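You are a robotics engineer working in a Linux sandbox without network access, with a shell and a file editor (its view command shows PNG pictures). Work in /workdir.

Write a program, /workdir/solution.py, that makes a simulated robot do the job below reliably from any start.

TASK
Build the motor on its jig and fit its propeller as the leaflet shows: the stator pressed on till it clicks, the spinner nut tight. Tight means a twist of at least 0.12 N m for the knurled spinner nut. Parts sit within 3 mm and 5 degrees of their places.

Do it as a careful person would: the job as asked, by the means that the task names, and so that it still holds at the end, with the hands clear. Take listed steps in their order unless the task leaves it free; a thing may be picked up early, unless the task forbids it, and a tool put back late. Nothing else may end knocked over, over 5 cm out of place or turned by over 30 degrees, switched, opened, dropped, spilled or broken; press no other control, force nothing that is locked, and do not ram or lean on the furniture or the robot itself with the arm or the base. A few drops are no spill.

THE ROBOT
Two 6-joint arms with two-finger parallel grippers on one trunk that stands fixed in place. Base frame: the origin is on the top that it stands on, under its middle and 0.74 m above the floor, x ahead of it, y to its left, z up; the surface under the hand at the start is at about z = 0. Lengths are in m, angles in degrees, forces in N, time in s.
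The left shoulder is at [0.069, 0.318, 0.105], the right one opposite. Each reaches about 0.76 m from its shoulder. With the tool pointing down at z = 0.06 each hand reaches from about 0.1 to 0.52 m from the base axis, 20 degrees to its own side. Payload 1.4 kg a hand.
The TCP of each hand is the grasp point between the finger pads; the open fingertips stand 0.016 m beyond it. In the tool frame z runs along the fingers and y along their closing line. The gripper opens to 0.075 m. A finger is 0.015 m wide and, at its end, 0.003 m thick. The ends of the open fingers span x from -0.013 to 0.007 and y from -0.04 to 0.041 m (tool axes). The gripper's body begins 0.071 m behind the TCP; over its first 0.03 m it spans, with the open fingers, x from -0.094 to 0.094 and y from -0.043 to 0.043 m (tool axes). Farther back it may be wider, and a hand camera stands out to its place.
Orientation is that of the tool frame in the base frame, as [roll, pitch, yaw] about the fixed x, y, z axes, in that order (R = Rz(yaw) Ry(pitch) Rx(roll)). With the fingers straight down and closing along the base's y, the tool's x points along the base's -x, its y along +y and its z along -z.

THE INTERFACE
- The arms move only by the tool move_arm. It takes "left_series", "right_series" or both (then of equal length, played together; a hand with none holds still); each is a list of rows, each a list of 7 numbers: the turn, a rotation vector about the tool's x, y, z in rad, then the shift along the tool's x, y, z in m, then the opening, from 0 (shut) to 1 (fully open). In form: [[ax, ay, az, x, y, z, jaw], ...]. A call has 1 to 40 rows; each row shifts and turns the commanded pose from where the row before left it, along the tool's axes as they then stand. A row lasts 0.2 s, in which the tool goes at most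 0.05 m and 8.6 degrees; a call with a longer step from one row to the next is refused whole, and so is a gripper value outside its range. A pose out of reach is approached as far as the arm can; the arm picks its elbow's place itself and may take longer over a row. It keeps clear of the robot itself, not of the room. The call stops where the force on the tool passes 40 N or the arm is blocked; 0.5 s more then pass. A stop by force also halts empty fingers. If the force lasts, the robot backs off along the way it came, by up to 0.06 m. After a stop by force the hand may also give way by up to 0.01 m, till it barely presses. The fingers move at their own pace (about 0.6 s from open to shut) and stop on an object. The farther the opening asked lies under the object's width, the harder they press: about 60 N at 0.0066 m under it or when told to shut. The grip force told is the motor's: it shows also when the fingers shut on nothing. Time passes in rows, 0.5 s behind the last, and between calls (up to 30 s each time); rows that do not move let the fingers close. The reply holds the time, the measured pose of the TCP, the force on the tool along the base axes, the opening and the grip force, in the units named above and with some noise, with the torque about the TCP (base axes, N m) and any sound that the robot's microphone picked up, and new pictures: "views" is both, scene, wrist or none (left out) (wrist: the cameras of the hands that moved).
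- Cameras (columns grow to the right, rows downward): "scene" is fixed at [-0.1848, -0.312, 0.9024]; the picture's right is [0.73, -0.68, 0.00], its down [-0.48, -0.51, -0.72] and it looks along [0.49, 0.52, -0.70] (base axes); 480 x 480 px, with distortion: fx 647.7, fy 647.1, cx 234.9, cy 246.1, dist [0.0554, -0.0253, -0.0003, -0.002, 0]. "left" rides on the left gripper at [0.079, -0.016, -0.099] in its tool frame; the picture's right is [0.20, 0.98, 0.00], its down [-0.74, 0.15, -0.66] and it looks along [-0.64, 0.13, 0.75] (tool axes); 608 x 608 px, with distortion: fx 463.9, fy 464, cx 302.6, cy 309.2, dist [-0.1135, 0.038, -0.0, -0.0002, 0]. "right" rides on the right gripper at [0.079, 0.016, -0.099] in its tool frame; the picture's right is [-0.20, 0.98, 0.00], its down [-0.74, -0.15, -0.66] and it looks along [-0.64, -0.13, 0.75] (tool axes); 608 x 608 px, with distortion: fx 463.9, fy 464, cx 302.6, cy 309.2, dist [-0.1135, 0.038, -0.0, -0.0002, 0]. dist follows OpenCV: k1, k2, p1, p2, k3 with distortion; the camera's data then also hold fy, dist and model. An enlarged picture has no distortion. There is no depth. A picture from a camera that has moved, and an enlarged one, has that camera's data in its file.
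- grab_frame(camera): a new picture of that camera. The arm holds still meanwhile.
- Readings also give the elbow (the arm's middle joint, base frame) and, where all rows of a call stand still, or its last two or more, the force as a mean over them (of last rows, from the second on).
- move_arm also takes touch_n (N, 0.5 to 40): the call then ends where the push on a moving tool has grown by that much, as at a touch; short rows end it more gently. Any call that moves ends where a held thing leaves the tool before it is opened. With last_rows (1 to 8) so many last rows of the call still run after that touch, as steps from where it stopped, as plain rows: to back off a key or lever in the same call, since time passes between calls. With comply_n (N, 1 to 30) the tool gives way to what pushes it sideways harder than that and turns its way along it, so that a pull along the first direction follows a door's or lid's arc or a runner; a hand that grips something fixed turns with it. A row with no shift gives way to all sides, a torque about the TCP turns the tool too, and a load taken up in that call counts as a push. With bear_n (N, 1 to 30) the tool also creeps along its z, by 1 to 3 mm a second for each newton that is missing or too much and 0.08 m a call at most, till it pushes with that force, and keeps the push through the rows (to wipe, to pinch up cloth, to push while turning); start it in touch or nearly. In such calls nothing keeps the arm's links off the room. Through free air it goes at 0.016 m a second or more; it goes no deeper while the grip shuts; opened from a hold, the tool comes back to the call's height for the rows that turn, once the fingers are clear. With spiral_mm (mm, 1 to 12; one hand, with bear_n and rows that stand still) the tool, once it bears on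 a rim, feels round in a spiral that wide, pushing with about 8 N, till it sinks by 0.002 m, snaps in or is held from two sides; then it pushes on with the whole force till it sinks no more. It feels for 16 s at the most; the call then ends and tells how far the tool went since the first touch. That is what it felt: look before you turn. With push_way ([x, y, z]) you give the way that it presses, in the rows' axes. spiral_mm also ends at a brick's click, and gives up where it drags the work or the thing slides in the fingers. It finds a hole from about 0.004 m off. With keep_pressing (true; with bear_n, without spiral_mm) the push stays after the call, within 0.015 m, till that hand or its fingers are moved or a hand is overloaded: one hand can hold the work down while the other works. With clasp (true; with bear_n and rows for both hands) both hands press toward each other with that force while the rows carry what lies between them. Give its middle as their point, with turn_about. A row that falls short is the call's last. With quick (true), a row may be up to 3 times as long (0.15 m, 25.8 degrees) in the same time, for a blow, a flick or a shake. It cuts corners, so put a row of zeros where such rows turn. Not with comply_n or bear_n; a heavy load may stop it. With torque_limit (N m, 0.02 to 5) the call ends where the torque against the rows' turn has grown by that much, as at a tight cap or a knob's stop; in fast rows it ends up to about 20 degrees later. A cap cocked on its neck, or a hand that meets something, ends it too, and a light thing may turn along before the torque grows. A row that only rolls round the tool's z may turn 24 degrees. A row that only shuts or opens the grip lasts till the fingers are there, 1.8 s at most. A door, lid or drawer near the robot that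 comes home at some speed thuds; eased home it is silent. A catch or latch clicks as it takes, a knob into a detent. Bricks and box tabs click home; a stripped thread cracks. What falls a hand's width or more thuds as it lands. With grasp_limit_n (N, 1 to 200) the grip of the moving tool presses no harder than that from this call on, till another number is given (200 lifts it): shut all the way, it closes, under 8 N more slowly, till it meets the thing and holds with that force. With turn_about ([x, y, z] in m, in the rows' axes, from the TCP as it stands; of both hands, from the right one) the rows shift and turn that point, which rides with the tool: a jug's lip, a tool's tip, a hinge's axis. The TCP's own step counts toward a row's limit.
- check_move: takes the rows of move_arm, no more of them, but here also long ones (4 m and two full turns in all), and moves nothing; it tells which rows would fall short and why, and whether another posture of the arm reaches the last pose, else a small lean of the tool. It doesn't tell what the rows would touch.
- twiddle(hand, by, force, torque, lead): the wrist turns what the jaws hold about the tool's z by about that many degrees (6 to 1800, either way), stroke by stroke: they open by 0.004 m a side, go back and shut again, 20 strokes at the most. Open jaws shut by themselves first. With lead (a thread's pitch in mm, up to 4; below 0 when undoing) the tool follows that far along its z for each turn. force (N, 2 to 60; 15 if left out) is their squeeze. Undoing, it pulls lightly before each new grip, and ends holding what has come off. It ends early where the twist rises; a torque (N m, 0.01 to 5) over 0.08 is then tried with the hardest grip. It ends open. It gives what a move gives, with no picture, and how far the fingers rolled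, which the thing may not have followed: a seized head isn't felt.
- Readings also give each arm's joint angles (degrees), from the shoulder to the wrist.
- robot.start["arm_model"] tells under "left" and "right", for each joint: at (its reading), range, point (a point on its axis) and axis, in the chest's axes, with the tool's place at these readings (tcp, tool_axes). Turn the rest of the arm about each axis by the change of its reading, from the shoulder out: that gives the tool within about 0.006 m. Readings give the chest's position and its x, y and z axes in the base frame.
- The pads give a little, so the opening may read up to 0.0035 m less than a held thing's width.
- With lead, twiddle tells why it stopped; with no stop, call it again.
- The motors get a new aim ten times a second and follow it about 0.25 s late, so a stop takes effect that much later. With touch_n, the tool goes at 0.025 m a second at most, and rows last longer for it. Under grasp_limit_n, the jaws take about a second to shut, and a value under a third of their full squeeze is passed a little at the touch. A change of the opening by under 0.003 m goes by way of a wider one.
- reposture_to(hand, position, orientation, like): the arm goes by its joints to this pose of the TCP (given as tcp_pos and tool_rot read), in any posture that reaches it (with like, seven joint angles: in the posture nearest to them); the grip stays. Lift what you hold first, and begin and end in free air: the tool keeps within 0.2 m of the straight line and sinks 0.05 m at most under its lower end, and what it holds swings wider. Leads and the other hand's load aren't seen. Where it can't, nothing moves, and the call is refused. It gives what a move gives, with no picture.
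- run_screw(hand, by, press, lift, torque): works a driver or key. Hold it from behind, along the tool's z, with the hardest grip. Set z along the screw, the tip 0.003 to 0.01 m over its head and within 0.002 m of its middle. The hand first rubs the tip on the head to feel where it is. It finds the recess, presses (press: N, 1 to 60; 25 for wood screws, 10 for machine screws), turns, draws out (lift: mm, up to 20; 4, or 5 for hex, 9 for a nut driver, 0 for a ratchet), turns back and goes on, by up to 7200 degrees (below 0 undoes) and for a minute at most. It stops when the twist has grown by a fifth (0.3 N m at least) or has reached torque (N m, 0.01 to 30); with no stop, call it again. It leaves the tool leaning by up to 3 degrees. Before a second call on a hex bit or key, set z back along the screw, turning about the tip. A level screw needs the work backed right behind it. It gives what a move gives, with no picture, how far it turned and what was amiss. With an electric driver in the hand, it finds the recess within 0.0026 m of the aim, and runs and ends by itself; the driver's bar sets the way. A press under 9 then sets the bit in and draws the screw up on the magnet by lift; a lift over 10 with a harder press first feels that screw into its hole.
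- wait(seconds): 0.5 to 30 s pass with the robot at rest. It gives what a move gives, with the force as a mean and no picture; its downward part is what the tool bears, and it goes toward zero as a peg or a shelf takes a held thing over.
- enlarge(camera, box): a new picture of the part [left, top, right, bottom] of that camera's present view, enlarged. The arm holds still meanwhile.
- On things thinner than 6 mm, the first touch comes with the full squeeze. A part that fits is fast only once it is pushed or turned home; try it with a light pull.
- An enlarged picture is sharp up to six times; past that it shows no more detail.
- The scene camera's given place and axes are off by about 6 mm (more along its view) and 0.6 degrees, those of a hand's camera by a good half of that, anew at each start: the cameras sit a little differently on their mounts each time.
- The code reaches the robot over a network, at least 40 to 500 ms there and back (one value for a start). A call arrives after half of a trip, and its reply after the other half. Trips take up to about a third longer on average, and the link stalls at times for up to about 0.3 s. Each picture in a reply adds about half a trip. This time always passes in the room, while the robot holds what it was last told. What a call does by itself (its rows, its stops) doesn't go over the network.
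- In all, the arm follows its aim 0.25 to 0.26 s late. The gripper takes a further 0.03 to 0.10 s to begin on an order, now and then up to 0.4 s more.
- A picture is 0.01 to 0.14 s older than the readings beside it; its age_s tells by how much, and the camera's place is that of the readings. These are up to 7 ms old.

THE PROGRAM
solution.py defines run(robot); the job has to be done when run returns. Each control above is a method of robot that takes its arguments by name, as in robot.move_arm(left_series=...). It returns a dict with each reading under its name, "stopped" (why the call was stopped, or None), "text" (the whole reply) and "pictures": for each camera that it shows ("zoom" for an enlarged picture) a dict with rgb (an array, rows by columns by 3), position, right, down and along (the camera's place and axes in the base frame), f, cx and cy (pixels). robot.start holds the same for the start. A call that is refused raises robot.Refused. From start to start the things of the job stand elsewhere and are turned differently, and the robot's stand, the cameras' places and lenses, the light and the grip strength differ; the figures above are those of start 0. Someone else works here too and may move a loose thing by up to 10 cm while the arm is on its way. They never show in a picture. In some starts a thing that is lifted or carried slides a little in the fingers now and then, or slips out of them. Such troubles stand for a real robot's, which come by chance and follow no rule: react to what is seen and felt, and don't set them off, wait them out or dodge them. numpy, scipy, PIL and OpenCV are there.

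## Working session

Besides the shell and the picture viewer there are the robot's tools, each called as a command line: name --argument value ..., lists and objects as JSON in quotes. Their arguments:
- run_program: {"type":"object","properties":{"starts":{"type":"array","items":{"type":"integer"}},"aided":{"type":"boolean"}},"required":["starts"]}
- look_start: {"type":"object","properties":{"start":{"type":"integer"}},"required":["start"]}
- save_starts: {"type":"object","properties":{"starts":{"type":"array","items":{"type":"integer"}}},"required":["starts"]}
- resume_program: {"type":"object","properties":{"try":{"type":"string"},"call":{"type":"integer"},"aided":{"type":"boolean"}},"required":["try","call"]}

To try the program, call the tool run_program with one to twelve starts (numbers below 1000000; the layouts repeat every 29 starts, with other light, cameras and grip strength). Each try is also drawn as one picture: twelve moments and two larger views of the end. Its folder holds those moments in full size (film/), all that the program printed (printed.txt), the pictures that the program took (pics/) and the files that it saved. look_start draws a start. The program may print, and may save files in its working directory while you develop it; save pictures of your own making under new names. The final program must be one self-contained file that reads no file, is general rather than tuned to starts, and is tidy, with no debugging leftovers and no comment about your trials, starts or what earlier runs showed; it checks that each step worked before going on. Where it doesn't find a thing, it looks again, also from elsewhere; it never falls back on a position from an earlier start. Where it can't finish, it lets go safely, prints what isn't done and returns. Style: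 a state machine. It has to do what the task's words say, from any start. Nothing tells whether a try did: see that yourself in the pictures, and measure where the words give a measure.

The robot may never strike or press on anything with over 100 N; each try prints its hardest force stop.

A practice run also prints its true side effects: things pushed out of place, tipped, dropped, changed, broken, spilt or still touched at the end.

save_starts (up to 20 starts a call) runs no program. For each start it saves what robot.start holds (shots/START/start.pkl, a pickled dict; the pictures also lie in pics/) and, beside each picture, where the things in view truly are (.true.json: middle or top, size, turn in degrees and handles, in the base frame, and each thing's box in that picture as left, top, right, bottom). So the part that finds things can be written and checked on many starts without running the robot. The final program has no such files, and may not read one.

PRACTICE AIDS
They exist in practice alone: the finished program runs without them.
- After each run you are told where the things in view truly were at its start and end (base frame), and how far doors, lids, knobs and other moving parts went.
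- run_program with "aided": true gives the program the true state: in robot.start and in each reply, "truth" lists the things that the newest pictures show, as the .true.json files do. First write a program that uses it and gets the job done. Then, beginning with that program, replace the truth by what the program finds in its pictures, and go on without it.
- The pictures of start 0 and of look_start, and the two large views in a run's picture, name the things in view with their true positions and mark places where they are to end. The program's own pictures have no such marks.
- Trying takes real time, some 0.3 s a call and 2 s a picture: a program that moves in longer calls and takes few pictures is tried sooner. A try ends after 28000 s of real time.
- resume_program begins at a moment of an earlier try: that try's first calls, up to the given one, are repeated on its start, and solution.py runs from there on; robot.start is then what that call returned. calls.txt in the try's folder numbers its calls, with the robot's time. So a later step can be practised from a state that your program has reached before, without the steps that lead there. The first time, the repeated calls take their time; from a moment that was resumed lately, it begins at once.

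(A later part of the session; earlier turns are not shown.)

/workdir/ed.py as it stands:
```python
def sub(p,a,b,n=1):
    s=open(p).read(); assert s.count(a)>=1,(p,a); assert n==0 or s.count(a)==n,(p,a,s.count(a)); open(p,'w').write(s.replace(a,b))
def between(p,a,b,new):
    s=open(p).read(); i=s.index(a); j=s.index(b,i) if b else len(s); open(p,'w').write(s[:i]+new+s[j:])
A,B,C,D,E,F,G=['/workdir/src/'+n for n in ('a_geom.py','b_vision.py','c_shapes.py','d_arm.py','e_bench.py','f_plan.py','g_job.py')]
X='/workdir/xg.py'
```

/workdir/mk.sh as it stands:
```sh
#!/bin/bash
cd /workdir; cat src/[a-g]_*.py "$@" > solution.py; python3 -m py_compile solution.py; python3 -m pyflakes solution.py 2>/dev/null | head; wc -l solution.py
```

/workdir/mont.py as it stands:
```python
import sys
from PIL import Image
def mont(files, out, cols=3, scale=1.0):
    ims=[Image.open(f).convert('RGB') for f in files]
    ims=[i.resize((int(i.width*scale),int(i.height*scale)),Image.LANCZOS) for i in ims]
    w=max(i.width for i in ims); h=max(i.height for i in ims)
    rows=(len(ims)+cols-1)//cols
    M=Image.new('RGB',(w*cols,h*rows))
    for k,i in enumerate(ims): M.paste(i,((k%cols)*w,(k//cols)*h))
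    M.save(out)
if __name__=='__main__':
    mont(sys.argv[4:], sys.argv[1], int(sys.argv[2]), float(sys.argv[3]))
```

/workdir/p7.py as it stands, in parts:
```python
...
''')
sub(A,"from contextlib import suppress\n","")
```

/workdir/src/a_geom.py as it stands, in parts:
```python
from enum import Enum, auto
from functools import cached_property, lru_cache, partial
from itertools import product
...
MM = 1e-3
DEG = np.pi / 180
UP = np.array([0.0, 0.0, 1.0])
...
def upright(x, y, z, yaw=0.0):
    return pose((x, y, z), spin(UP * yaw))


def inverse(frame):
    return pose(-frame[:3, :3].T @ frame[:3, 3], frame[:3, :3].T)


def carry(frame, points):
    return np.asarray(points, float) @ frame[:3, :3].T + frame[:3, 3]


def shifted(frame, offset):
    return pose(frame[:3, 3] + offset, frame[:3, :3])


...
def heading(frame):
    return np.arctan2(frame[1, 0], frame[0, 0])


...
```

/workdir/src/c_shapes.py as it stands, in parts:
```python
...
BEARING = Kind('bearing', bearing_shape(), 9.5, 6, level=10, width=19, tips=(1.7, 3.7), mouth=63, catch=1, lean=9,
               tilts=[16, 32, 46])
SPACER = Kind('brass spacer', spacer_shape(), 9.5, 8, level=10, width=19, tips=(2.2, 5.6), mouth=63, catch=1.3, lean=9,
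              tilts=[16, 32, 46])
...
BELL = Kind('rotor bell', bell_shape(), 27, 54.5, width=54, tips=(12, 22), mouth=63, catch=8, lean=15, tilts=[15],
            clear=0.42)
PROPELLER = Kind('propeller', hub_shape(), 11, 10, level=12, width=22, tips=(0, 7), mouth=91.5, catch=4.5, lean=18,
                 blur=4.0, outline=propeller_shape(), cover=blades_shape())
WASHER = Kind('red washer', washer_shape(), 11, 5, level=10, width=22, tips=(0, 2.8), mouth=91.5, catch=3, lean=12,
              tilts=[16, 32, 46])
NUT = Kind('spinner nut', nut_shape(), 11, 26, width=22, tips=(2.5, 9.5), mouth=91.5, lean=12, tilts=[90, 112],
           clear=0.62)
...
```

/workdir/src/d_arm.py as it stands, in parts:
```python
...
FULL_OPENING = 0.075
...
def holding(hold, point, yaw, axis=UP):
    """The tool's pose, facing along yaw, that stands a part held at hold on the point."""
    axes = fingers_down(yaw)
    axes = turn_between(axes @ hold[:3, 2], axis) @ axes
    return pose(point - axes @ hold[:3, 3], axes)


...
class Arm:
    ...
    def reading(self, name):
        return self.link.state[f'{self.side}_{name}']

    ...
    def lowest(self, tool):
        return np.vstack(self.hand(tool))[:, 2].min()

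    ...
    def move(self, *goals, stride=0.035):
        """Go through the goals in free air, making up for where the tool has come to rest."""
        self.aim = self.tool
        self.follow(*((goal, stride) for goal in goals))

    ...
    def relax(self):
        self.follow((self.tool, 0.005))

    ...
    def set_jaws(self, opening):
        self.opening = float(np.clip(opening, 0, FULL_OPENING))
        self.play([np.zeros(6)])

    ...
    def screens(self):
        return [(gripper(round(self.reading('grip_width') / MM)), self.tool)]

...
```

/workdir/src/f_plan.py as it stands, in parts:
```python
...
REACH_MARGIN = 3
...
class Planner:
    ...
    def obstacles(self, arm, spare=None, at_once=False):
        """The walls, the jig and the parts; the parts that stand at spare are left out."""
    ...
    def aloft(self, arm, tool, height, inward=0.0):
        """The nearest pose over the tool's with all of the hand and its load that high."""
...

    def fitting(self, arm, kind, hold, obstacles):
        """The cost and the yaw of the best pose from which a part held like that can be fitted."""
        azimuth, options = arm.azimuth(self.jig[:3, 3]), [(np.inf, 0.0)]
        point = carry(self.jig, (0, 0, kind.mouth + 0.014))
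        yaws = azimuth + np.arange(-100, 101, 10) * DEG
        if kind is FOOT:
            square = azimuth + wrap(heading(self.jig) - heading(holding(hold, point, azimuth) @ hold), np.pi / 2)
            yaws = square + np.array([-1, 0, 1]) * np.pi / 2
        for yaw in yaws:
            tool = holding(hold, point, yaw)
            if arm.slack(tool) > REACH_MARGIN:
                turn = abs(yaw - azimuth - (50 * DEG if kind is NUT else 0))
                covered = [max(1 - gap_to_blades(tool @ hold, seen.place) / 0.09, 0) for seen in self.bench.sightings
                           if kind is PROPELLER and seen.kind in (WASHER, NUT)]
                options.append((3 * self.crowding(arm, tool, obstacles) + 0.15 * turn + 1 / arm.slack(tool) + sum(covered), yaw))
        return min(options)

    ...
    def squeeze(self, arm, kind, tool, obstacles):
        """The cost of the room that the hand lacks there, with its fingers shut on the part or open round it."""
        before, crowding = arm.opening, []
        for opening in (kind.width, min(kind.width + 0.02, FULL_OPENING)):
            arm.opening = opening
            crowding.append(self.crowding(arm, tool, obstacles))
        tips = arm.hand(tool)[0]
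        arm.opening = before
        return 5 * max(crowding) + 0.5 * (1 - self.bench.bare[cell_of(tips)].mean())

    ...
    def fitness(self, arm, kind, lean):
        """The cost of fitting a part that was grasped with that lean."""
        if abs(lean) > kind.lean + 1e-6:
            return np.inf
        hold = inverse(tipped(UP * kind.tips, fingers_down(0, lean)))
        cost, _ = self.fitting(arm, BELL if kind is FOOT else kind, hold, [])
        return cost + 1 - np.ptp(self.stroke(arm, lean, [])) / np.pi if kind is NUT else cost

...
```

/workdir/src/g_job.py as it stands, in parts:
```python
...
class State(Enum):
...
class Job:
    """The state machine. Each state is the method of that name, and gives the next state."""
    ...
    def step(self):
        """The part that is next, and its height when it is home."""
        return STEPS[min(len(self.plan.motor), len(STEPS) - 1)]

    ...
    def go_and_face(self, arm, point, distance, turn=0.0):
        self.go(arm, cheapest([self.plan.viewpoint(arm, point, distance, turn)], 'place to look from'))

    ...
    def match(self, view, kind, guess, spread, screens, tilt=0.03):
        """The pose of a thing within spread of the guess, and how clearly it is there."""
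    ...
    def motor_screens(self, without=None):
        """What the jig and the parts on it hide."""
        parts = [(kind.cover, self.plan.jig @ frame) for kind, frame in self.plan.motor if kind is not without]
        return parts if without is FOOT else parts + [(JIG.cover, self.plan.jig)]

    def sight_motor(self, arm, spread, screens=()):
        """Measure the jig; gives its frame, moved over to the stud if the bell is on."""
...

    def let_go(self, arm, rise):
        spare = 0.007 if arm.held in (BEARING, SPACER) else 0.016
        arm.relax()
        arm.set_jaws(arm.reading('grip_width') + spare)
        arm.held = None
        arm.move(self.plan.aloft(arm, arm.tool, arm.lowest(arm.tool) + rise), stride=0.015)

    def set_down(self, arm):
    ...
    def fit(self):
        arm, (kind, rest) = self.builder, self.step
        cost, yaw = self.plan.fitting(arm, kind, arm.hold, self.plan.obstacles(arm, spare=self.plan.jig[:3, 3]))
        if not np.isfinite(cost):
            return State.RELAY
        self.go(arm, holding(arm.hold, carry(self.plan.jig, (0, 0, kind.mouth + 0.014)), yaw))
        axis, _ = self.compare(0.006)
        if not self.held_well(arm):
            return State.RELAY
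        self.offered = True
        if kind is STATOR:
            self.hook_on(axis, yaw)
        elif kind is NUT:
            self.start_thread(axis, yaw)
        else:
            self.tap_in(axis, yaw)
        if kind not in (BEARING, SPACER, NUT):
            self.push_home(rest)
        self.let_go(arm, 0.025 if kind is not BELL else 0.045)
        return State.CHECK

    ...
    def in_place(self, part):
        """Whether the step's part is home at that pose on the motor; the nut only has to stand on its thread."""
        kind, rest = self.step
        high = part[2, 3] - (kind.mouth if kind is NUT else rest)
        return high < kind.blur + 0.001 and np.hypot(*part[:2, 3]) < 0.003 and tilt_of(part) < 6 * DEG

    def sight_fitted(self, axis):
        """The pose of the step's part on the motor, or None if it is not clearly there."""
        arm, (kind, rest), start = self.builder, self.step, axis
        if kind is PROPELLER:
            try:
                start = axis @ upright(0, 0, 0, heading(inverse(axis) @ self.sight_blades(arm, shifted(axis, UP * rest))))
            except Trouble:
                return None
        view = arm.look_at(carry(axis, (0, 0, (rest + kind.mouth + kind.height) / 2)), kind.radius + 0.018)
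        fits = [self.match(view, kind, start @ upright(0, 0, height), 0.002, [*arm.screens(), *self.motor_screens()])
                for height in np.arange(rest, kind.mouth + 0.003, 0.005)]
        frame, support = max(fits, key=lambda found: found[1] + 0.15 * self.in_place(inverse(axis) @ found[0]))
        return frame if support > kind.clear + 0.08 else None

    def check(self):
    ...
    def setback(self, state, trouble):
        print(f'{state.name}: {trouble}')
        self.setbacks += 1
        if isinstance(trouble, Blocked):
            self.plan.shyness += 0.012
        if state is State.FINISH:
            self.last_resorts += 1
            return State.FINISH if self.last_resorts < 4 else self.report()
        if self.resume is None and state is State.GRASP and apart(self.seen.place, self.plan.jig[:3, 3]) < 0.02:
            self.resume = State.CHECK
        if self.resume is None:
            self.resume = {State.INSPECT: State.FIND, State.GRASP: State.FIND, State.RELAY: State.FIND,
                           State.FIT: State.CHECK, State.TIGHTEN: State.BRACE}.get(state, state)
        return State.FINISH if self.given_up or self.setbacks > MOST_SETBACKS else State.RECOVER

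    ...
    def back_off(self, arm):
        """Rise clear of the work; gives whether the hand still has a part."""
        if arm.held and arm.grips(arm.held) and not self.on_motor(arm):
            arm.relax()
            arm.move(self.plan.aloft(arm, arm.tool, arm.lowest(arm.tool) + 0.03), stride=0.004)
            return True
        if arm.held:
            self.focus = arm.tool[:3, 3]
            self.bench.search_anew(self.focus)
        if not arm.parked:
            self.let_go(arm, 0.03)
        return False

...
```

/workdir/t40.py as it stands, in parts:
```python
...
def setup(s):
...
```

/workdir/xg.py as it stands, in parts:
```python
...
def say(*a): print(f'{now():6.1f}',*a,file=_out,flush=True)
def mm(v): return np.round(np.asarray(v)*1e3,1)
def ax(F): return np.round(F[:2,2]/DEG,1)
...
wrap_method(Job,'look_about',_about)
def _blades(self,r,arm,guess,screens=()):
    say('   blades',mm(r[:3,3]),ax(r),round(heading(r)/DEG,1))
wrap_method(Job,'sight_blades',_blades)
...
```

```bash
cd /workdir; sed -n 488,535p runs/041_start80/out.txt | cut -c1-330; echo; sed -n 490,545p runs/041_start78/out.txt | cut -c1-260
```

```text
 617.4    #274 rotor bell [276.4 252.5  36.5] tilt [-0.  -0.2] yaw -18.0 sup 0.73 moved [-0.   0.  -0.1]
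 617.4    #275 spinner nut [276.5 251.8  87.6] tilt [-2.   0.3] yaw 0.9 sup 0.41 moved [ 0.2 -0.5  1.1]
 617.4    #276 spinner nut [275.7 249.9  91.7] tilt [-1.8  0.4] yaw 0.9 sup 0.37 moved [-0.6 -2.4  0.2]
 617.4 NEGRESULT spinner nut False
 617.4 == FIND spinner nut
 617.4 == INSPECT spinner nut
 617.4    grasp by left direct True roll 110 lean 0 skew 0 slope 0 strip 
 617.4    route left 0 stops to [269.5 -80.5 113.3] crowd 0.0 slack 7.4
 624.6    #277 about left [62. 26.  0. 74. 58. 91. -1.] leaflet True nut[358 102]0.39/107 nut[ 289 -124]0.54/1
 624.6    #278 spinner nut [ 286.8 -120.3    7.3] tilt [-0.6  2.1] yaw 0.0 sup 0.8 moved [-2.5  3.5  5.2]
 624.6    grasp by left direct True roll 0 lean 9 skew 7 slope 0 strip 
 624.6 == GRASP spinner nut
 624.6    route left 0 stops to [ 285.5 -117.9   66.1] crowd 1.1 slack 8.6
 629.3    reply left left hand out of reach, approached as far as the arm can: row 2 (row 2: the arm would meet the other arm; short by 0.012 m and 2.0 degrees) F [-0.9  2.7 -1. ] T [-0.02, -0.02, 0.05] roll -1.0
 629.3 !! TROUBLE GRASP the left arm has come too near to the robot itself 
 629.3 == RECOVER spinner nut
 630.3    reply left left hand out of reach, approached as far as the arm can: row 2 (row 2: the arm would meet the other arm; short by 0.003 m and 0.0 degrees) F [-1.4  3.5 -1.2] T [-0.01, 0.05, -0.02] roll -1.0
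 632.4    reply left left hand out of reach, approached as far as the arm can: row 2 (row 2: the arm would meet the other arm; short by 0.005 m and 1.0 degrees) F [-1.   1.  -1.7] T [-0.01, 0.0, -0.03] roll -1.0
 632.4 !! TROUBLE RECOVER the left arm has come too near to the robot itself 
 632.4 == RECOVER spinner nut
 633.2    reply left left hand out of reach, approached as far as the arm can: row 1 (row 1: the arm would meet the other arm; short by 0.004 m and 0.0 degrees) F [ 1.   0.5 -1.1] T [0.02, 0.01, 0.03] roll -1.0
 635.1    reply left left hand out of reach, approached as far as the arm can: row 1 (row 1: the arm would meet the other arm; short by 0.008 m and 1.0 degrees) F [ 1.2  1.6 -0.4] T [0.01, 0.02, 0.05] roll -1.0
 635.1 !! TROUBLE RECOVER the left arm has come too near to the robot itself 
 635.1 == RECOVER spinner nut
 636.0    reply left left hand out of reach, approached as far as the arm can: row 1 (row 1: the arm would meet the other arm; short by 0.003 m and 0.0 degrees) F [-0.4  0.1 -1.5] T [0.0, 0.03, 0.05] roll -1.0
 637.9    reply left left hand out of reach, approached as far as the arm can: row 2 (row 2: the arm would meet the other arm; short by 0.011 m and 1.0 degrees) F [ 2.4 -3.9  1.9] T [0.02, 0.01, 0.01] roll -1.1
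 637.9 !! TROUBLE RECOVER the left arm has come too near to the robot itself 
 637.9 == RECOVER spinner nut
 639.0    reply left left hand out of reach, approached as far as the arm can: row 2 (row 2: the arm would meet the other arm; short by 0.004 m and 0.0 degrees) F [ 0.7  0.6 -1.8] T [-0.01, -0.03, 0.01] roll -1.1
 641.1 == FIND spinner nut
 641.1 == INSPECT spinner nut
 641.1    grasp by left direct True roll 110 lean 0 skew 2 slope 0 strip 
 641.1    route left 2 stops to [258.1 -88.3 118.3] crowd 1.35 slack 2.9
 649.5    #279 about left [59. 22.  0. 80. 55. 90. 56.] leaflet True nut[358 102]0.39/107 nut[ 291 -120]0.61/1
 649.5    #280 spinner nut [ 288.6 -119.1    7.6] tilt [-0.8  1.4] yaw 0.0 sup 0.79 moved [-2.7  0.9  4.4]
 649.5    grasp by left direct True roll 90 lean 0 skew 2 slope 0 strip 
 649.5 == GRASP spinner nut
 649.5    route left 2 stops to [ 288.5 -119.    67.2] crowd 0.32 slack 2.9
 658.8    #281 spinner nut [ 289.1 -117.9    5.8] tilt [-0.7  0.7] yaw 0.0 sup 0.77 moved [ 0.5  1.2 -1.8]
 662.1    #282 spinner nut [ 288.1 -118.4    5.9] tilt [-0.6  0.6] yaw 0.0 sup 0.82 moved [-1.  -0.5  0.1]
 664.3    #283 spinner nut [ 288.  -118.6    6. ] tilt [-0.9  0.5] yaw 0.0 sup 0.87 moved [-0.1 -0.2  0. ]
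 667.2    closed [ 1.  -1.5 22.8] w 20.1 59.1
 668.7    #284 spinner nut [ 287.1 -117.5   24.4] tilt [-1.7 -0.7] yaw -0.1 sup 0.85 moved [-0.1 -0.1  0.3]
 668.7 == FIT spinner nut
 668.7    route left 2 stops to [278.1 253.2 128. ] crowd 0.6 slack 8.1
 676.7    #285 spinner nut [274.4 251.7 105.6] tilt [0.5 0.4] yaw 9.0 sup 0.85 moved [-0.4 -0.5  0.4]
 676.7    #286 jig with the foot [275.5 252.3  -0.1] tilt [-0.1 -0.1] yaw 0.8 sup 0.76 moved [-0.9 -0.2 -0.2]
 676.7    #287 rotor bell [275.4 252.2  36.4] tilt [ 0.  -0.2] yaw -17.9 sup 0.77 moved [ 0.1 -0.1  0.1]

 632.3    #271 spinner nut [314.8 252.   86.6] tilt [1.2 0.3] yaw -0.2 sup 0.38 moved [-0.4  0.1  0. ]
 632.3    #272 spinner nut [314.3 251.   89.7] tilt [-0.2  0.5] yaw -0.2 sup 0.33 moved [-0.9 -0.9 -1.9]
 632.3 NEGRESULT spinner nut False
 632.3 == FIND spinner nut
 632.3 == INSPECT spinner nut
 632.3    grasp by right direct False roll 0 lean 24 skew 24 slope 0 strip 
 632.3    route left 0 stops to [274.1 425.  282.7] crowd 0.0 slack 2.9
 637.2    route right 0 stops to [502.1 -80.5 110.7] crowd 0.0 slack 6.8
 641.3    #273 about right [27. 37.  0. 58. 55. 90.  2.] leaflet True nut[553 -43]0.56/1
 641.3    #274 spinner nut [552.5 -43.6  -2.4] tilt [-1.1  0.2] yaw -0.0 sup 0.82 moved [-0.5 -0.3  0.3]
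 641.3    grasp by right direct False roll 0 lean 24 skew 23 slope 0 strip 
 641.3 == GRASP spinner nut
 641.3    route right 2 stops to [546.7 -46.6  56.7] crowd 0.0 slack 3.6
 646.8    #275 spinner nut [554.  -37.7  -0.4] tilt [-1.4  0.2] yaw -0.0 sup 0.8 moved [1.5 5.9 2. ]
 649.0    #276 spinner nut [554.7 -39.   -0.2] tilt [-1.5 -0.1] yaw -0.0 sup 0.86 moved [ 0.7 -1.3  0.2]
 665.0    #277 spinner nut [554.6 -40.3  -0.4] tilt [-1.3 -0. ] yaw -0.0 sup 0.88 moved [-0.1 -1.3 -0.2]
 667.3 !! TROUBLE GRASP the fingers did not close on the spinner nut 
 667.3 == RECOVER spinner nut
 670.6 == FIND spinner nut
 670.6 == INSPECT spinner nut
 670.6    grasp by left direct False roll 10 lean 33 skew 32 slope 0 strip 
 670.6    route right 2 stops to [ 304.2 -344.2  278.2] crowd 0.0 slack 2.9
 677.4    route left 2 stops to [503.2 -24.3 104.1] crowd 0.0 slack 2.9
 684.1    #278 about left [32. 47.  0. 44. 57. 88. 56.] leaflet True nut[570 -51]0.55/1
 684.1    #279 spinner nut [564.6 -51.    8.3] tilt [-1.5  1. ] yaw 0.0 sup 0.83 moved [-5.   0.1  6.1]
 684.1    grasp by left direct False roll 0 lean 36 skew 34 slope 0 strip 
 684.1 == GRASP spinner nut
 684.1    route left 2 stops to [556.8 -45.6  66.7] crowd 0.01 slack 3.5
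 691.5    #280 spinner nut [569.5 -53.8  12.3] tilt [-1.8  1.3] yaw 0.0 sup 0.82 moved [ 4.9 -2.8  4. ]
 693.6    #281 spinner nut [568.4 -53.7  12. ] tilt [-2.1  1.3] yaw 0.0 sup 0.82 moved [-1.   0.2 -0.2]
 702.5    #282 spinner nut [566.4 -55.3  12.6] tilt [-2.2  1.1] yaw 0.0 sup 0.23 moved [-2.  -1.7  0.5]
 702.5    #283 spinner nut [566.4 -48.4  10.1] tilt [-1.6  1.1] yaw 0.0 sup 0.78 moved [-2.1  5.2 -2. ]
 715.6    #284 spinner nut [565.1 -50.9  10.5] tilt [-1.6  1.3] yaw 0.0 sup 0.79 moved [-1.3 -2.5  0.4]
 718.4    #285 spinner nut [564.3 -50.2  10.4] tilt [-1.9  1.5] yaw 0.0 sup 0.82 moved [-0.8  0.7 -0. ]
 720.8 !! TROUBLE GRASP the fingers did not close on the spinner nut 
 720.8 == RECOVER spinner nut
 723.9 == FIND spinner nut
 723.9 == INSPECT spinner nut
 723.9    grasp by right direct False roll -40 lean 33 skew 31 slope 0 strip 
 723.9    route left 2 stops to [274.1 425.  282.7] crowd 0.0 slack 2.9
 731.4    route right 0 stops to [518.8 -59.6 123.3] crowd 0.0 slack 5.3
 735.6    #286 about right [23. 47.  0. 37. 71. 89. 59.] leaflet True nut[568 -43]0.64/2
 735.6    #287 spinner nut [567.7 -43.3  -1.7] tilt [-0.5  1. ] yaw -0.0 sup 0.79 moved [-0.  -0.3 -0.2]
 735.6    grasp by right direct False roll 0 lean 27 skew 27 slope 0 strip 
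 735.6 == GRASP spinner nut
 735.6    route right 2 stops to [561.3 -46.4  57.3] crowd 0.0 slack 4.1
 743.3    #288 spinner nut [570.7 -41.4   2.2] tilt [-1.7  0. ] yaw 0.0 sup 0.79 moved [3.  1.9 3.9]
 745.5    #289 spinner nut [569.3 -41.3   0.1] tilt [0.2 0.3] yaw 0.0 sup 0.82 moved [-1.4  0.1 -2.1]
 750.9    #290 spinner nut [568.4 -42.1  -0.5] tilt [-1.  -0.3] yaw 0.0 sup 0.85 moved [-0.8 -0.8 -0.6]
 753.2    closed [ 6.2 -0.9 22.9] w 20.1 58.4
 754.6    #291 spinner nut [571.2 -40.2  28.8] tilt [-3.6 -1.5] yaw -0.0 sup 0.75 moved [1.3 0.6 2.1]
 754.6 == RELAY spinner nut
 754.6    route right 2 stops to [158.4  14.9  96.4] crowd 0.0 slack 3.1
 762.4    #292 spinner nut [158.9  18.3  74.4] tilt [0.  0.6] yaw 46.4 sup 0.87 moved [ 0.1  0.2 -0.2]
 773.3 == INSPECT spinner nut
 773.3    grasp by left direct True roll 0 lean 0 skew 0 slope 0 strip 
```

```bash
cd /workdir; grep -c "would meet the other" runs/0[34]*_start*/out.txt | grep -v ":0"; echo; grep -c "would meet the robot\|would meet its" runs/0[34]*_start*/out.txt | grep -v ":0"; grep "route right" runs/041_start80/out.txt | tail -12 | cut -c1-120; cat src/e_bench.py
```

```text
runs/041_start80/out.txt:8

runs/037_start50/out.txt:1
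runs/038_start3/out.txt:1
runs/038_start56/out.txt:1
  10.4    route right 0 stops to [ 319.6 -254.2  292.3] crowd 0.06 slack 2.9
  30.1    route right 0 stops to [304.  119.8 204.6] crowd 0.06 slack 4.6
  35.5    route right 0 stops to [185.1 176.  210.8] crowd 0.0 slack 5.9
  42.7    route right 0 stops to [ 322.5 -254.1  291.6] crowd 0.06 slack 2.9
 900.9    route right 2 stops to [287.5 181.3 100.3] crowd 0.0 slack 7.3
 974.0    route right 0 stops to [ 323.5 -343.   291.5] crowd 0.03 slack 2.9


# ---------------------------------------------------------------- the bench

CELL = 0.005
CELLS = np.dstack([*np.meshgrid(np.arange(-0.4, 1.0, CELL), np.arange(-1.1, 1.1, CELL), indexing='ij'), np.zeros((280, 440))])
COARSE = CELLS[3::6, 3::6].reshape(-1, 3)
MAST = Hull([*ring(58, 0, 8), *ring(58, 95, 8), *(ring(34, 600, 8) - (170, 0, 0))])
LEAFLET_WIDTH, LEAFLET_PROFILE = 0.42, ((0, 0), (0.141, 0.265), (0.193, 0))


def cell_of(points):
    """Where the points lie in the maps of the bench."""
    index = np.clip(np.rint((points[..., :2] - CELLS[0, 0, :2]) / CELL).astype(int), 0, np.array(CELLS.shape[:2]) - 1)
    return index[..., 0], index[..., 1]


class Sighting:
    def __init__(self, kind, frame, merit):
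        self.kind, self.frame, self.merit = kind, frame, merit

    @property
    def place(self):
        return self.frame[:3, 3]

    @property
    def rank(self):
        """A small thing seen within a large one is likely a bit of it."""
        return self.merit + 2 * self.kind.outline.radius

    def overlaps(self, other):
        return apart(self.place, other.place) < (0.03 if self.kind is other.kind else max(self.kind.radius, other.kind.radius))


class Bench:
    """What the pictures have told about the bench: bare mat, the leaflet, and where things lie.

    doubt is how far a thing may seem to lie off its level, through errors in the cameras' places.
    """

    def __init__(self, doubt):
        self.doubt = doubt
        self.weight, self.mat, self.paper = np.zeros((3, *CELLS.shape[:2]))
        self.bare = np.zeros(CELLS.shape[:2], bool)
        self.searched = np.zeros(len(COARSE))
        self.sightings, self.mistakes, self.leaflet = [], [], None
        self.fence = self.trace_fence()

    def digest(self, view, screens, kinds, farthest=0.62):
        plain = view.in_plain_sight(screens)
        self.map_ground(view, plain)
        self.searched += (1 - self.searched) * 0.8 * self.coverage(view, view.in_plain_sight(screens, 32))
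        for kind in kinds:
            for guess in spot(view, kind.outline, kind.level, plain, farthest):
                if not self.behind_leaflet(guess[None, :3, 3], view.eye)[0]:
                    self.examine(view, screens, kind, guess)

    def examine(self, view, screens, kind, guess):
        shape = kind.outline
        told = any(turning for *_, turning in shape.faces)
        turns = np.array([-1, 0, 1]) * shape.turns[1] if told else shape.turns
        tilt = 0.015 + 2 * self.doubt
        slack = (0.008, 0.008, self.doubt, tilt, tilt, 0.08 if shape.symmetry else 0.001)
        spread = 0.003 + shape.radius / 10
        frame, support, share = locate(view, shape, [guess @ upright(0, 0, 0, turn) for turn in turns], spread, slack, screens)
        start = upright(*guess[:3, 3], heading(frame))
        for found in kind.askew(view, start, spread + 0.002, slack, screens) if support < 0.55 else ():
            if found[1] - 0.1 > support:
                frame, support, share = found[0], found[1] - 0.1, found[2]
        if support * min(1.0, share / 0.7) > 0.42:
            self.note(Sighting(kind, frame, support - 0.3 * np.linalg.norm(view.eye - frame[:3, 3])))

    def note(self, new):
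        """Keep a sighting unless a better one, or a mistake, lies at the same place."""
        rivals = [old for old in self.sightings if old.overlaps(new)]
        mistakes = [old for old in self.mistakes if old.kind is new.kind and old.overlaps(new)]
        if all(old.rank < new.rank for old in rivals + mistakes):
            self.sightings = [old for old in self.sightings if old not in rivals] + [new]

    def best(self, kind):
        return max((seen for seen in self.sightings if seen.kind is kind), key=lambda seen: seen.merit, default=None)

    def forget(self, place, radius):
        self.sightings = [seen for seen in self.sightings if apart(seen.place, place) > radius]

    def search_anew(self, place):
        self.searched[apart(COARSE, place) < 0.25] = 0

    # -- the ground

    def map_ground(self, view, plain):
        pixels, sight = view.project(CELLS), view.eye - CELLS
        distance = np.linalg.norm(sight, axis=-1)
        weight = view.sample(plain, pixels) * (sight @ view.frame[:3, 2] < -0.5 * distance) * view.eye[2] / distance ** 3
        mat = view.sample(view.paint('mat'), pixels)
        self.weight += weight
        self.mat += weight * mat
        self.paper += weight * view.sample(view.paint('cream'), pixels)
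        self.bare = np.where(weight > 8, mat, self.bare | (mat & (weight > 0.2)))
        self.fence = self.trace_fence()

    def trace_fence(self):
        """The room over the bench as far as it has been seen, and between the arms."""
        solid = cv2.erode(np.uint8(self.mat > 0.5 * self.weight), np.ones((7, 7), np.uint8))
        corners = [*CELLS[::3, ::3][solid[::3, ::3] > 0], *product((0.0, 0.4), (-0.3, 0.3), (0.0,))]
        return ConvexHull(np.array(corners)[:, :2]).equations

    def beyond_fence(self, points):
        return (points[..., :2] @ self.fence[:, :2].T + self.fence[:, 2]).max(-1)

    def room(self):
        """For each cell, how far it is to the nearest place that is not known to be bare mat."""
        bare = cv2.morphologyEx(np.uint8(self.bare), cv2.MORPH_CLOSE, np.ones((2, 2), np.uint8))
        room = cv2.distanceTransform(bare, cv2.DIST_L2, 5) * CELL
        for seen in self.sightings:
            if seen.merit > 0.35:
                room = np.minimum(room, apart(CELLS, seen.place) - seen.kind.radius)
        return room

    def strip_way(self, place):
        """The direction of the strip that a ring lies on, if it does."""
        cells = CELLS[(self.paper > 0.4 * self.weight) & (apart(CELLS, place) < 0.055)]
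        if len(cells) < 35 or np.sum(apart(cells, place) < 0.02) < 5:
            return None
        way = np.linalg.eigh(np.cov(cells[:, :2].T))[1][:, 1]
        return np.arctan2(way[1], way[0])

    def coverage(self, view, plain):
        """How well a view shows each of the coarse cells."""
        sight = view.eye - COARSE
        distance = np.linalg.norm(sight, axis=1)
        shown = view.sample(plain, view.project(COARSE)) & view.shows(view.project(COARSE), 28)
        shown &= (sight @ view.frame[:3, 2] < -0.5 * distance) & (distance < 0.62)
        shown[shown] = ~(self.behind_leaflet(COARSE[shown], view.eye) | MAST.hides(COARSE[shown], view.eye))
        return shown * np.clip((0.66 - distance) / 0.2, 0, 1)

    # -- the leaflet

    def behind_leaflet(self, points, eye):
        return self.leaflet.hides(points, eye) if self.leaflet else np.zeros(len(points), bool)

    def find_leaflet(self, jig):
        """Look in the maps for its lower edge, with mat before it and at its ends and paper behind it."""
        mat, paper = (cv2.blur(share / (self.weight + 0.05), (3, 3)) for share in (self.mat, self.paper))
        near = [cv2.dilate(np.uint8(share > 0.5), np.ones((7, 7), np.uint8)) > 0 for share in (mat, paper)]
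        middles = CELLS[::2, ::2][(near[0] & near[1] & (apart(CELLS, jig) < 0.5))[::2, ::2]]
        if not len(middles):
            return False
        along = np.linspace(-0.47, 0.47, 15) * LEAFLET_WIDTH
        before = np.array([(-0.015, y, 0) for y in along])
        behind = np.array([(x, y, 0) for x in (0.015, 0.04) for y in along])
        beside = np.array([(0.008, side * (LEAFLET_WIDTH / 2 + y), 0) for side in (-1, 1) for y in (0.012, 0.03, 0.05)])
        yaws, scores = np.arange(-100, 101, 2) * DEG, []
        for yaw in yaws:
            front, back, ends = (cell_of(middles[:, None] + points @ spin(UP * yaw).T) for points in (before, behind, beside))
            scores.append(mat[front].mean(1) * (paper - mat)[back].mean(1) + 0.1 * (mat - paper)[ends].mean(1))
        scores = np.array(scores)
        if scores.max() < 0.4:
            return False
        corners = [(x, side * LEAFLET_WIDTH / 2, z) for x, z in LEAFLET_PROFILE for side in (-1, 1)]
        likely = [carry(upright(*middles[k], yaws[row]), corners) for row, k in np.argwhere(scores > scores.max() - 0.012)]
        self.leaflet = Hull(np.vstack(likely) / MM)
        self.sightings = [seen for seen in self.sightings if self.leaflet.gap(seen.place + UP * 0.02) > 0]
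        return True
```

```bash
cd /workdir; python3 mont.py m.png 4 0.55 runs/041_start78/s27[4-7].jpg runs/041_start78/s28[0-5].jpg runs/041_start78/s290.jpg runs/041_start78/s291.jpg; ls runs/041_start80 | grep -v "^s[0-9]"; ls runs/041_start80/film
```

```text
calls.txt
film
film.png
out.txt
pics
printed.txt
solution.py
00_0s.png
01_35s.png
02_85s.png
03_129s.png
04_183s.png
05_256s.png
06_319s.png
07_438s.png
08_600s.png
09_740s.png
10_874s.png
11_1020s.png
```

View /workdir/m.png

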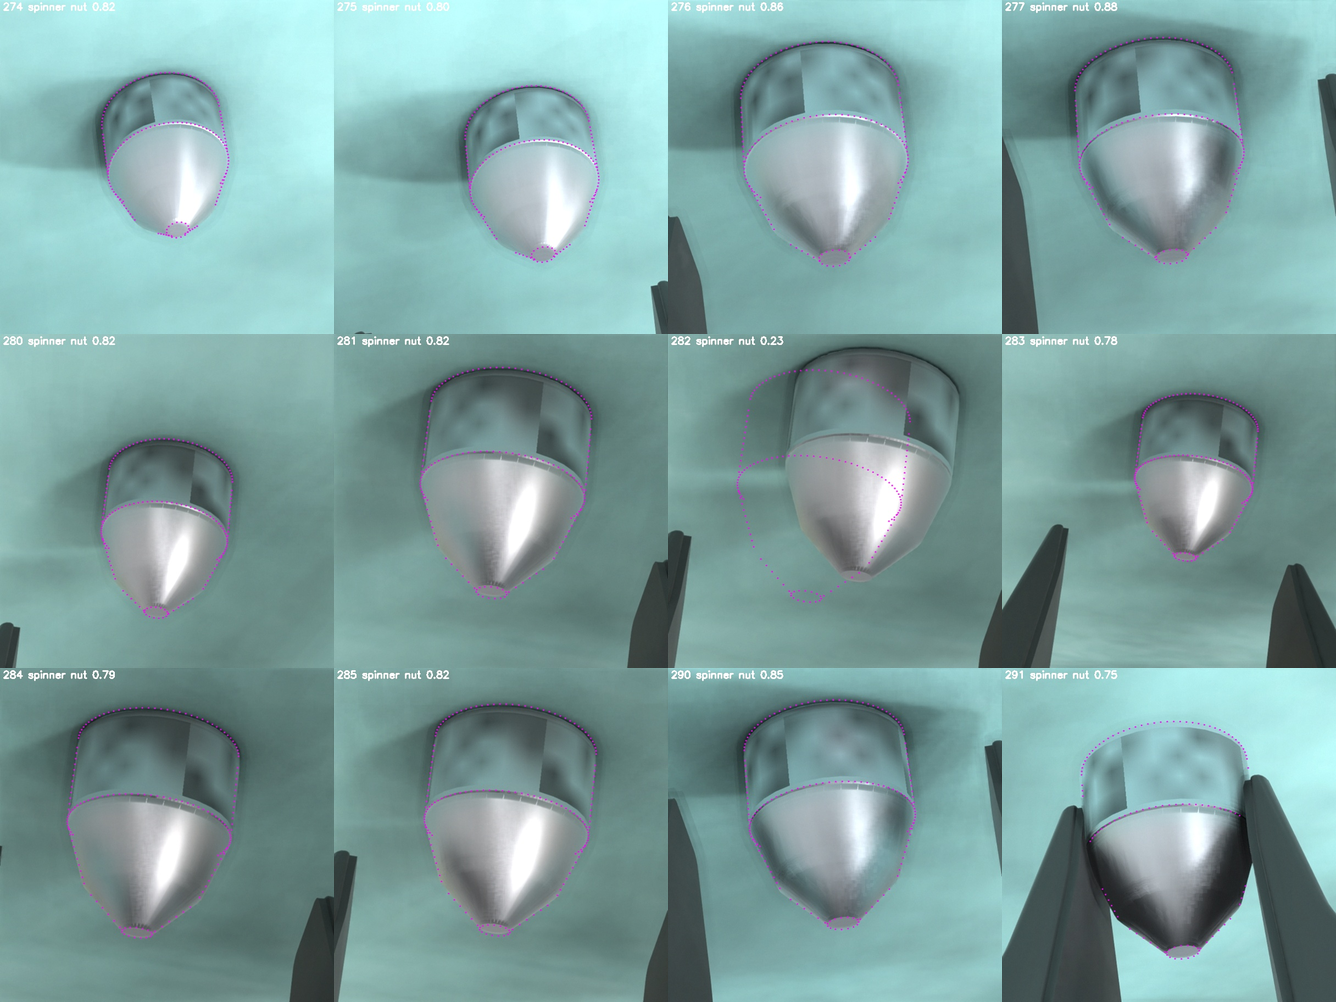

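```bash
cd /workdir; cp -r src old/src_v6; cat > e1.py <<'EOF'
exec(open('ed.py').read())
sub(F,'''    def fitting(self, arm, kind, hold, obstacles):
        """The cost and the yaw of the best pose from which a part held like that can be fitted."""''','''    def fitting(self, arm, kind, hold, obstacles, margin=REACH_MARGIN):
        """The cost and the yaw of the best pose from which a part held like that can be fitted."""''')
sub(F,'''            tool = holding(hold, point, yaw)
            if arm.slack(tool) > REACH_MARGIN:
                turn = abs(yaw - azimuth - (50 * DEG if kind is NUT else 0))''','''            tool = holding(hold, point, yaw)
            slack = arm.slack(tool)
            if slack > margin:
                turn, strain = abs(yaw - azimuth - (50 * DEG if kind is NUT else 0)), 1 / slack + max(1.5 - slack / 4, 0)''')
sub(F,"0.15 * turn + 1 / arm.slack(tool) + sum(covered), yaw))","0.15 * turn + strain + sum(covered), yaw))")
sub(G,"self.plan.fitting(arm, kind, arm.hold, self.plan.obstacles(arm, spare=self.plan.jig[:3, 3]))","self.plan.fitting(arm, kind, arm.hold, self.plan.obstacles(arm, spare=self.plan.jig[:3, 3]), margin=0)")
sub(F,'''        """The cost of the room that the hand lacks there, with its fingers shut on the part or open round it."""
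        before, crowding = arm.opening, []
        for opening in (kind.width, min(kind.width + 0.02, FULL_OPENING)):
            arm.opening = opening
            crowding.append(self.crowding(arm, tool, obstacles))
''','''        """The cost of the room that the hand lacks there: shut on the part, open round it, or open over it."""
        before, crowding = arm.opening, []
        for spare, rise in ((0.0, 0.0), (0.02, 0.0), (0.02, 0.04)):
            arm.opening = min(kind.width + spare, FULL_OPENING)
            crowding.append(self.crowding(arm, shifted(tool, UP * rise), obstacles))
''')
sub(G,'''    def let_go(self, arm, rise):
        spare = 0.007 if arm.held in (BEARING, SPACER) else 0.016
        arm.relax()
        arm.set_jaws(arm.reading('grip_width') + spare)
        arm.held = None
        arm.move(self.plan.aloft(arm, arm.tool, arm.lowest(arm.tool) + rise), stride=0.015)
''','''    def rise(self, arm, height, stride):
        """Go up by that much, or as far as the robot lets the arm."""
        with suppress(Blocked):
            arm.move(self.plan.aloft(arm, arm.tool, arm.lowest(arm.tool) + height), stride=stride)

    def let_go(self, arm, height):
        spare = 0.007 if arm.held in (BEARING, SPACER) else 0.016
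        arm.relax()
        arm.set_jaws(arm.reading('grip_width') + spare)
        arm.held = None
        self.rise(arm, height, 0.015)
''')
sub(G,"            arm.move(self.plan.aloft(arm, arm.tool, arm.lowest(arm.tool) + 0.03), stride=0.004)\n","            self.rise(arm, 0.03, 0.004)\n")
sub(A,"from enum import Enum, auto\n","from contextlib import suppress\nfrom enum import Enum, auto\n")
sub(G,'''        fits = [self.match(view, kind, start @ upright(0, 0, height), 0.002, [*arm.screens(), *self.motor_screens()])
                for height in np.arange(rest, kind.mouth + 0.003, 0.005)]
        frame, support = max(fits, key=lambda found: found[1] + 0.15 * self.in_place(inverse(axis) @ found[0]))
        return frame if support > kind.clear + 0.08 else None
''','''        screens, fits = [*arm.screens(), *self.motor_screens()], []
        for height in np.arange(rest, kind.mouth + 0.003, 0.005):
            frame, support = self.match(view, kind, start @ upright(0, 0, height), 0.002, screens)
            part = inverse(axis) @ frame
            if part[2, 3] < kind.mouth - 0.002:
                support -= max(np.hypot(*part[:2, 3]) - MM, 0) / 0.01
            fits.append((support + 0.15 * self.in_place(part), support, frame))
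        _, support, frame = max(fits, key=lambda found: found[0])
        return frame if support > kind.clear + 0.08 else None
''')
sub(G,'''        """The pose of the step's part on the motor, or None if it is not clearly there."""''','''        """The pose of the step's part on the motor, or None if it is not clearly there.

        A part that has gone on cannot lie off the axis, so a fit that does counts for less.
        """''')
sub(G,'''            self.resume = State.CHECK
        if self.resume is None:''','''            self.resume = State.CHECK if self.setbacks < 4 else State.FIND
        if self.resume is None:''')
sub(X,'''def _blades(self,r,arm,guess,screens=()):
    say('   blades',mm(r[:3,3]),ax(r),round(heading(r)/DEG,1))''','''_loc=locate; _sup=[0]
def locate(*a,**k):
    r=_loc(*a,**k); _sup[0]=r[1]; return r
def _blades(self,r,arm,guess,screens=()):
    say('   blades',mm(r[:3,3]),ax(r),round(heading(r)/DEG,1),'sup',round(_sup[0],2))''')
EOF
python3 e1.py; cat > xn.py <<'EOF'

# ---- practice: what a check scores when its part is absent
_chk=Job.check
def _neg(self):
    r=_chk(self)
    if r is State.FIND and self.step[0] in (SPACER,PROPELLER):
        say('NEGATIVE',self.step[0].name)
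        for turn in (0,70):
            self.go_and_face(self.builder, carry(self.plan.jig, (0, 0, self.step[1])), 0.2, turn * DEG)
            say('NEGRESULT',self.step[0].name,self.sight_fitted(self.sight_motor(self.builder,0.005)) is not None)
    return r
Job.check=_neg
EOF
cat > t62.py <<'EOF'
exec(open("t32.py").read().rsplit("if __name__",1)[0])
exec(open('t51.py').read().split("NAMES=")[0].split("\n",1)[1])
for s in (0,2,7,13):
  for off in (0,-2.6,-5,3):
    plan,B,H=setup(s); B.offsets[3]=off*DEG
    print(s,off,*[f"{k.name[-4:]}:"+','.join(f'{2*l*DEG+plan.fitness(B,k,l*DEG):.2f}' for l in range(0,13,3)) for k in (BEARING,BELL,WASHER,NUT)])
EOF
./mk.sh xg.py xn.py; python3 t62.py
```

```text
2613 solution.py
0 0 ring:0.06,0.16,0.26,0.35,inf bell:0.08,0.17,0.26,0.36,0.46 sher:0.10,0.18,0.27,0.37,0.47  nut:-0.06,0.03,0.12,0.22,0.31
0 -2.6 ring:0.08,0.17,0.26,0.36,inf bell:0.10,0.18,0.27,0.37,0.46 sher:0.14,0.21,0.29,0.38,0.47  nut:-0.01,0.06,0.14,0.23,0.33
0 -5 ring:0.09,0.18,0.27,0.37,inf bell:0.13,0.20,0.28,0.38,0.47 sher:0.55,0.24,0.31,0.39,0.48  nut:0.56,0.13,0.17,0.25,0.34
0 3 ring:0.05,0.15,0.25,0.35,inf bell:0.06,0.16,0.26,0.35,0.46 sher:0.08,0.17,0.26,0.36,0.46  nut:-0.08,0.01,0.11,0.20,0.30
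2 0 ring:0.13,0.19,0.27,0.36,inf bell:0.29,0.22,0.29,0.37,0.47 sher:0.40,0.45,0.31,0.38,0.47  nut:0.22,0.49,0.18,0.25,0.33
2 -2.6 ring:0.28,0.22,0.29,0.37,inf bell:0.40,0.41,0.31,0.38,0.47 sher:1.04,1.37,0.36,0.40,0.48  nut:inf,inf,0.44,0.34,0.47
2 -5 ring:0.37,0.27,0.31,0.38,inf bell:0.92,1.24,0.35,0.40,0.48 sher:inf,inf,0.99,0.43,0.50  nut:inf,inf,inf,0.59,0.62
2 3 ring:0.09,0.17,0.26,0.36,inf bell:0.13,0.19,0.27,0.36,0.46 sher:0.28,0.22,0.28,0.37,0.46  nut:0.02,0.06,0.13,0.22,0.31
7 0 ring:0.09,0.17,0.26,0.36,inf bell:0.12,0.19,0.27,0.37,0.46 sher:0.27,0.22,0.29,0.37,0.47  nut:0.04,0.07,0.14,0.23,0.32
7 -2.6 ring:0.12,0.19,0.27,0.36,inf bell:0.27,0.21,0.29,0.37,0.47 sher:0.42,0.27,0.31,0.39,0.48  nut:0.38,0.39,0.18,0.25,0.34
7 -5 ring:0.19,0.21,0.28,0.37,inf bell:0.40,0.26,0.31,0.39,0.48 sher:1.12,1.05,0.35,0.40,0.49  nut:inf,inf,0.31,0.34,0.47
7 3 ring:0.07,0.16,0.25,0.35,inf bell:0.09,0.17,0.26,0.36,0.46 sher:0.12,0.19,0.27,0.36,0.46  nut:-0.05,0.03,0.12,0.21,0.31
13 0 ring:0.10,0.18,0.27,0.36,inf bell:0.16,0.20,0.28,0.37,0.46 sher:0.35,0.24,0.30,0.38,0.47  nut:0.10,0.09,0.15,0.24,0.32
13 -2.6 ring:0.15,0.20,0.28,0.37,inf bell:0.34,0.24,0.30,0.38,0.47 sher:0.67,0.76,0.33,0.39,0.48  nut:1.44,0.88,0.22,0.27,0.40
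13 -5 ring:0.32,0.23,0.29,0.38,inf bell:0.56,0.65,0.32,0.39,0.48 sher:inf,inf,0.46,0.42,0.49  nut:inf,inf,0.79,0.49,0.54
13 3 ring:0.08,0.16,0.26,0.35,inf bell:0.10,0.18,0.27,0.36,0.46 sher:0.15,0.20,0.28,0.37,0.46  nut:-0.03,0.04,0.12,0.21,0.31
```

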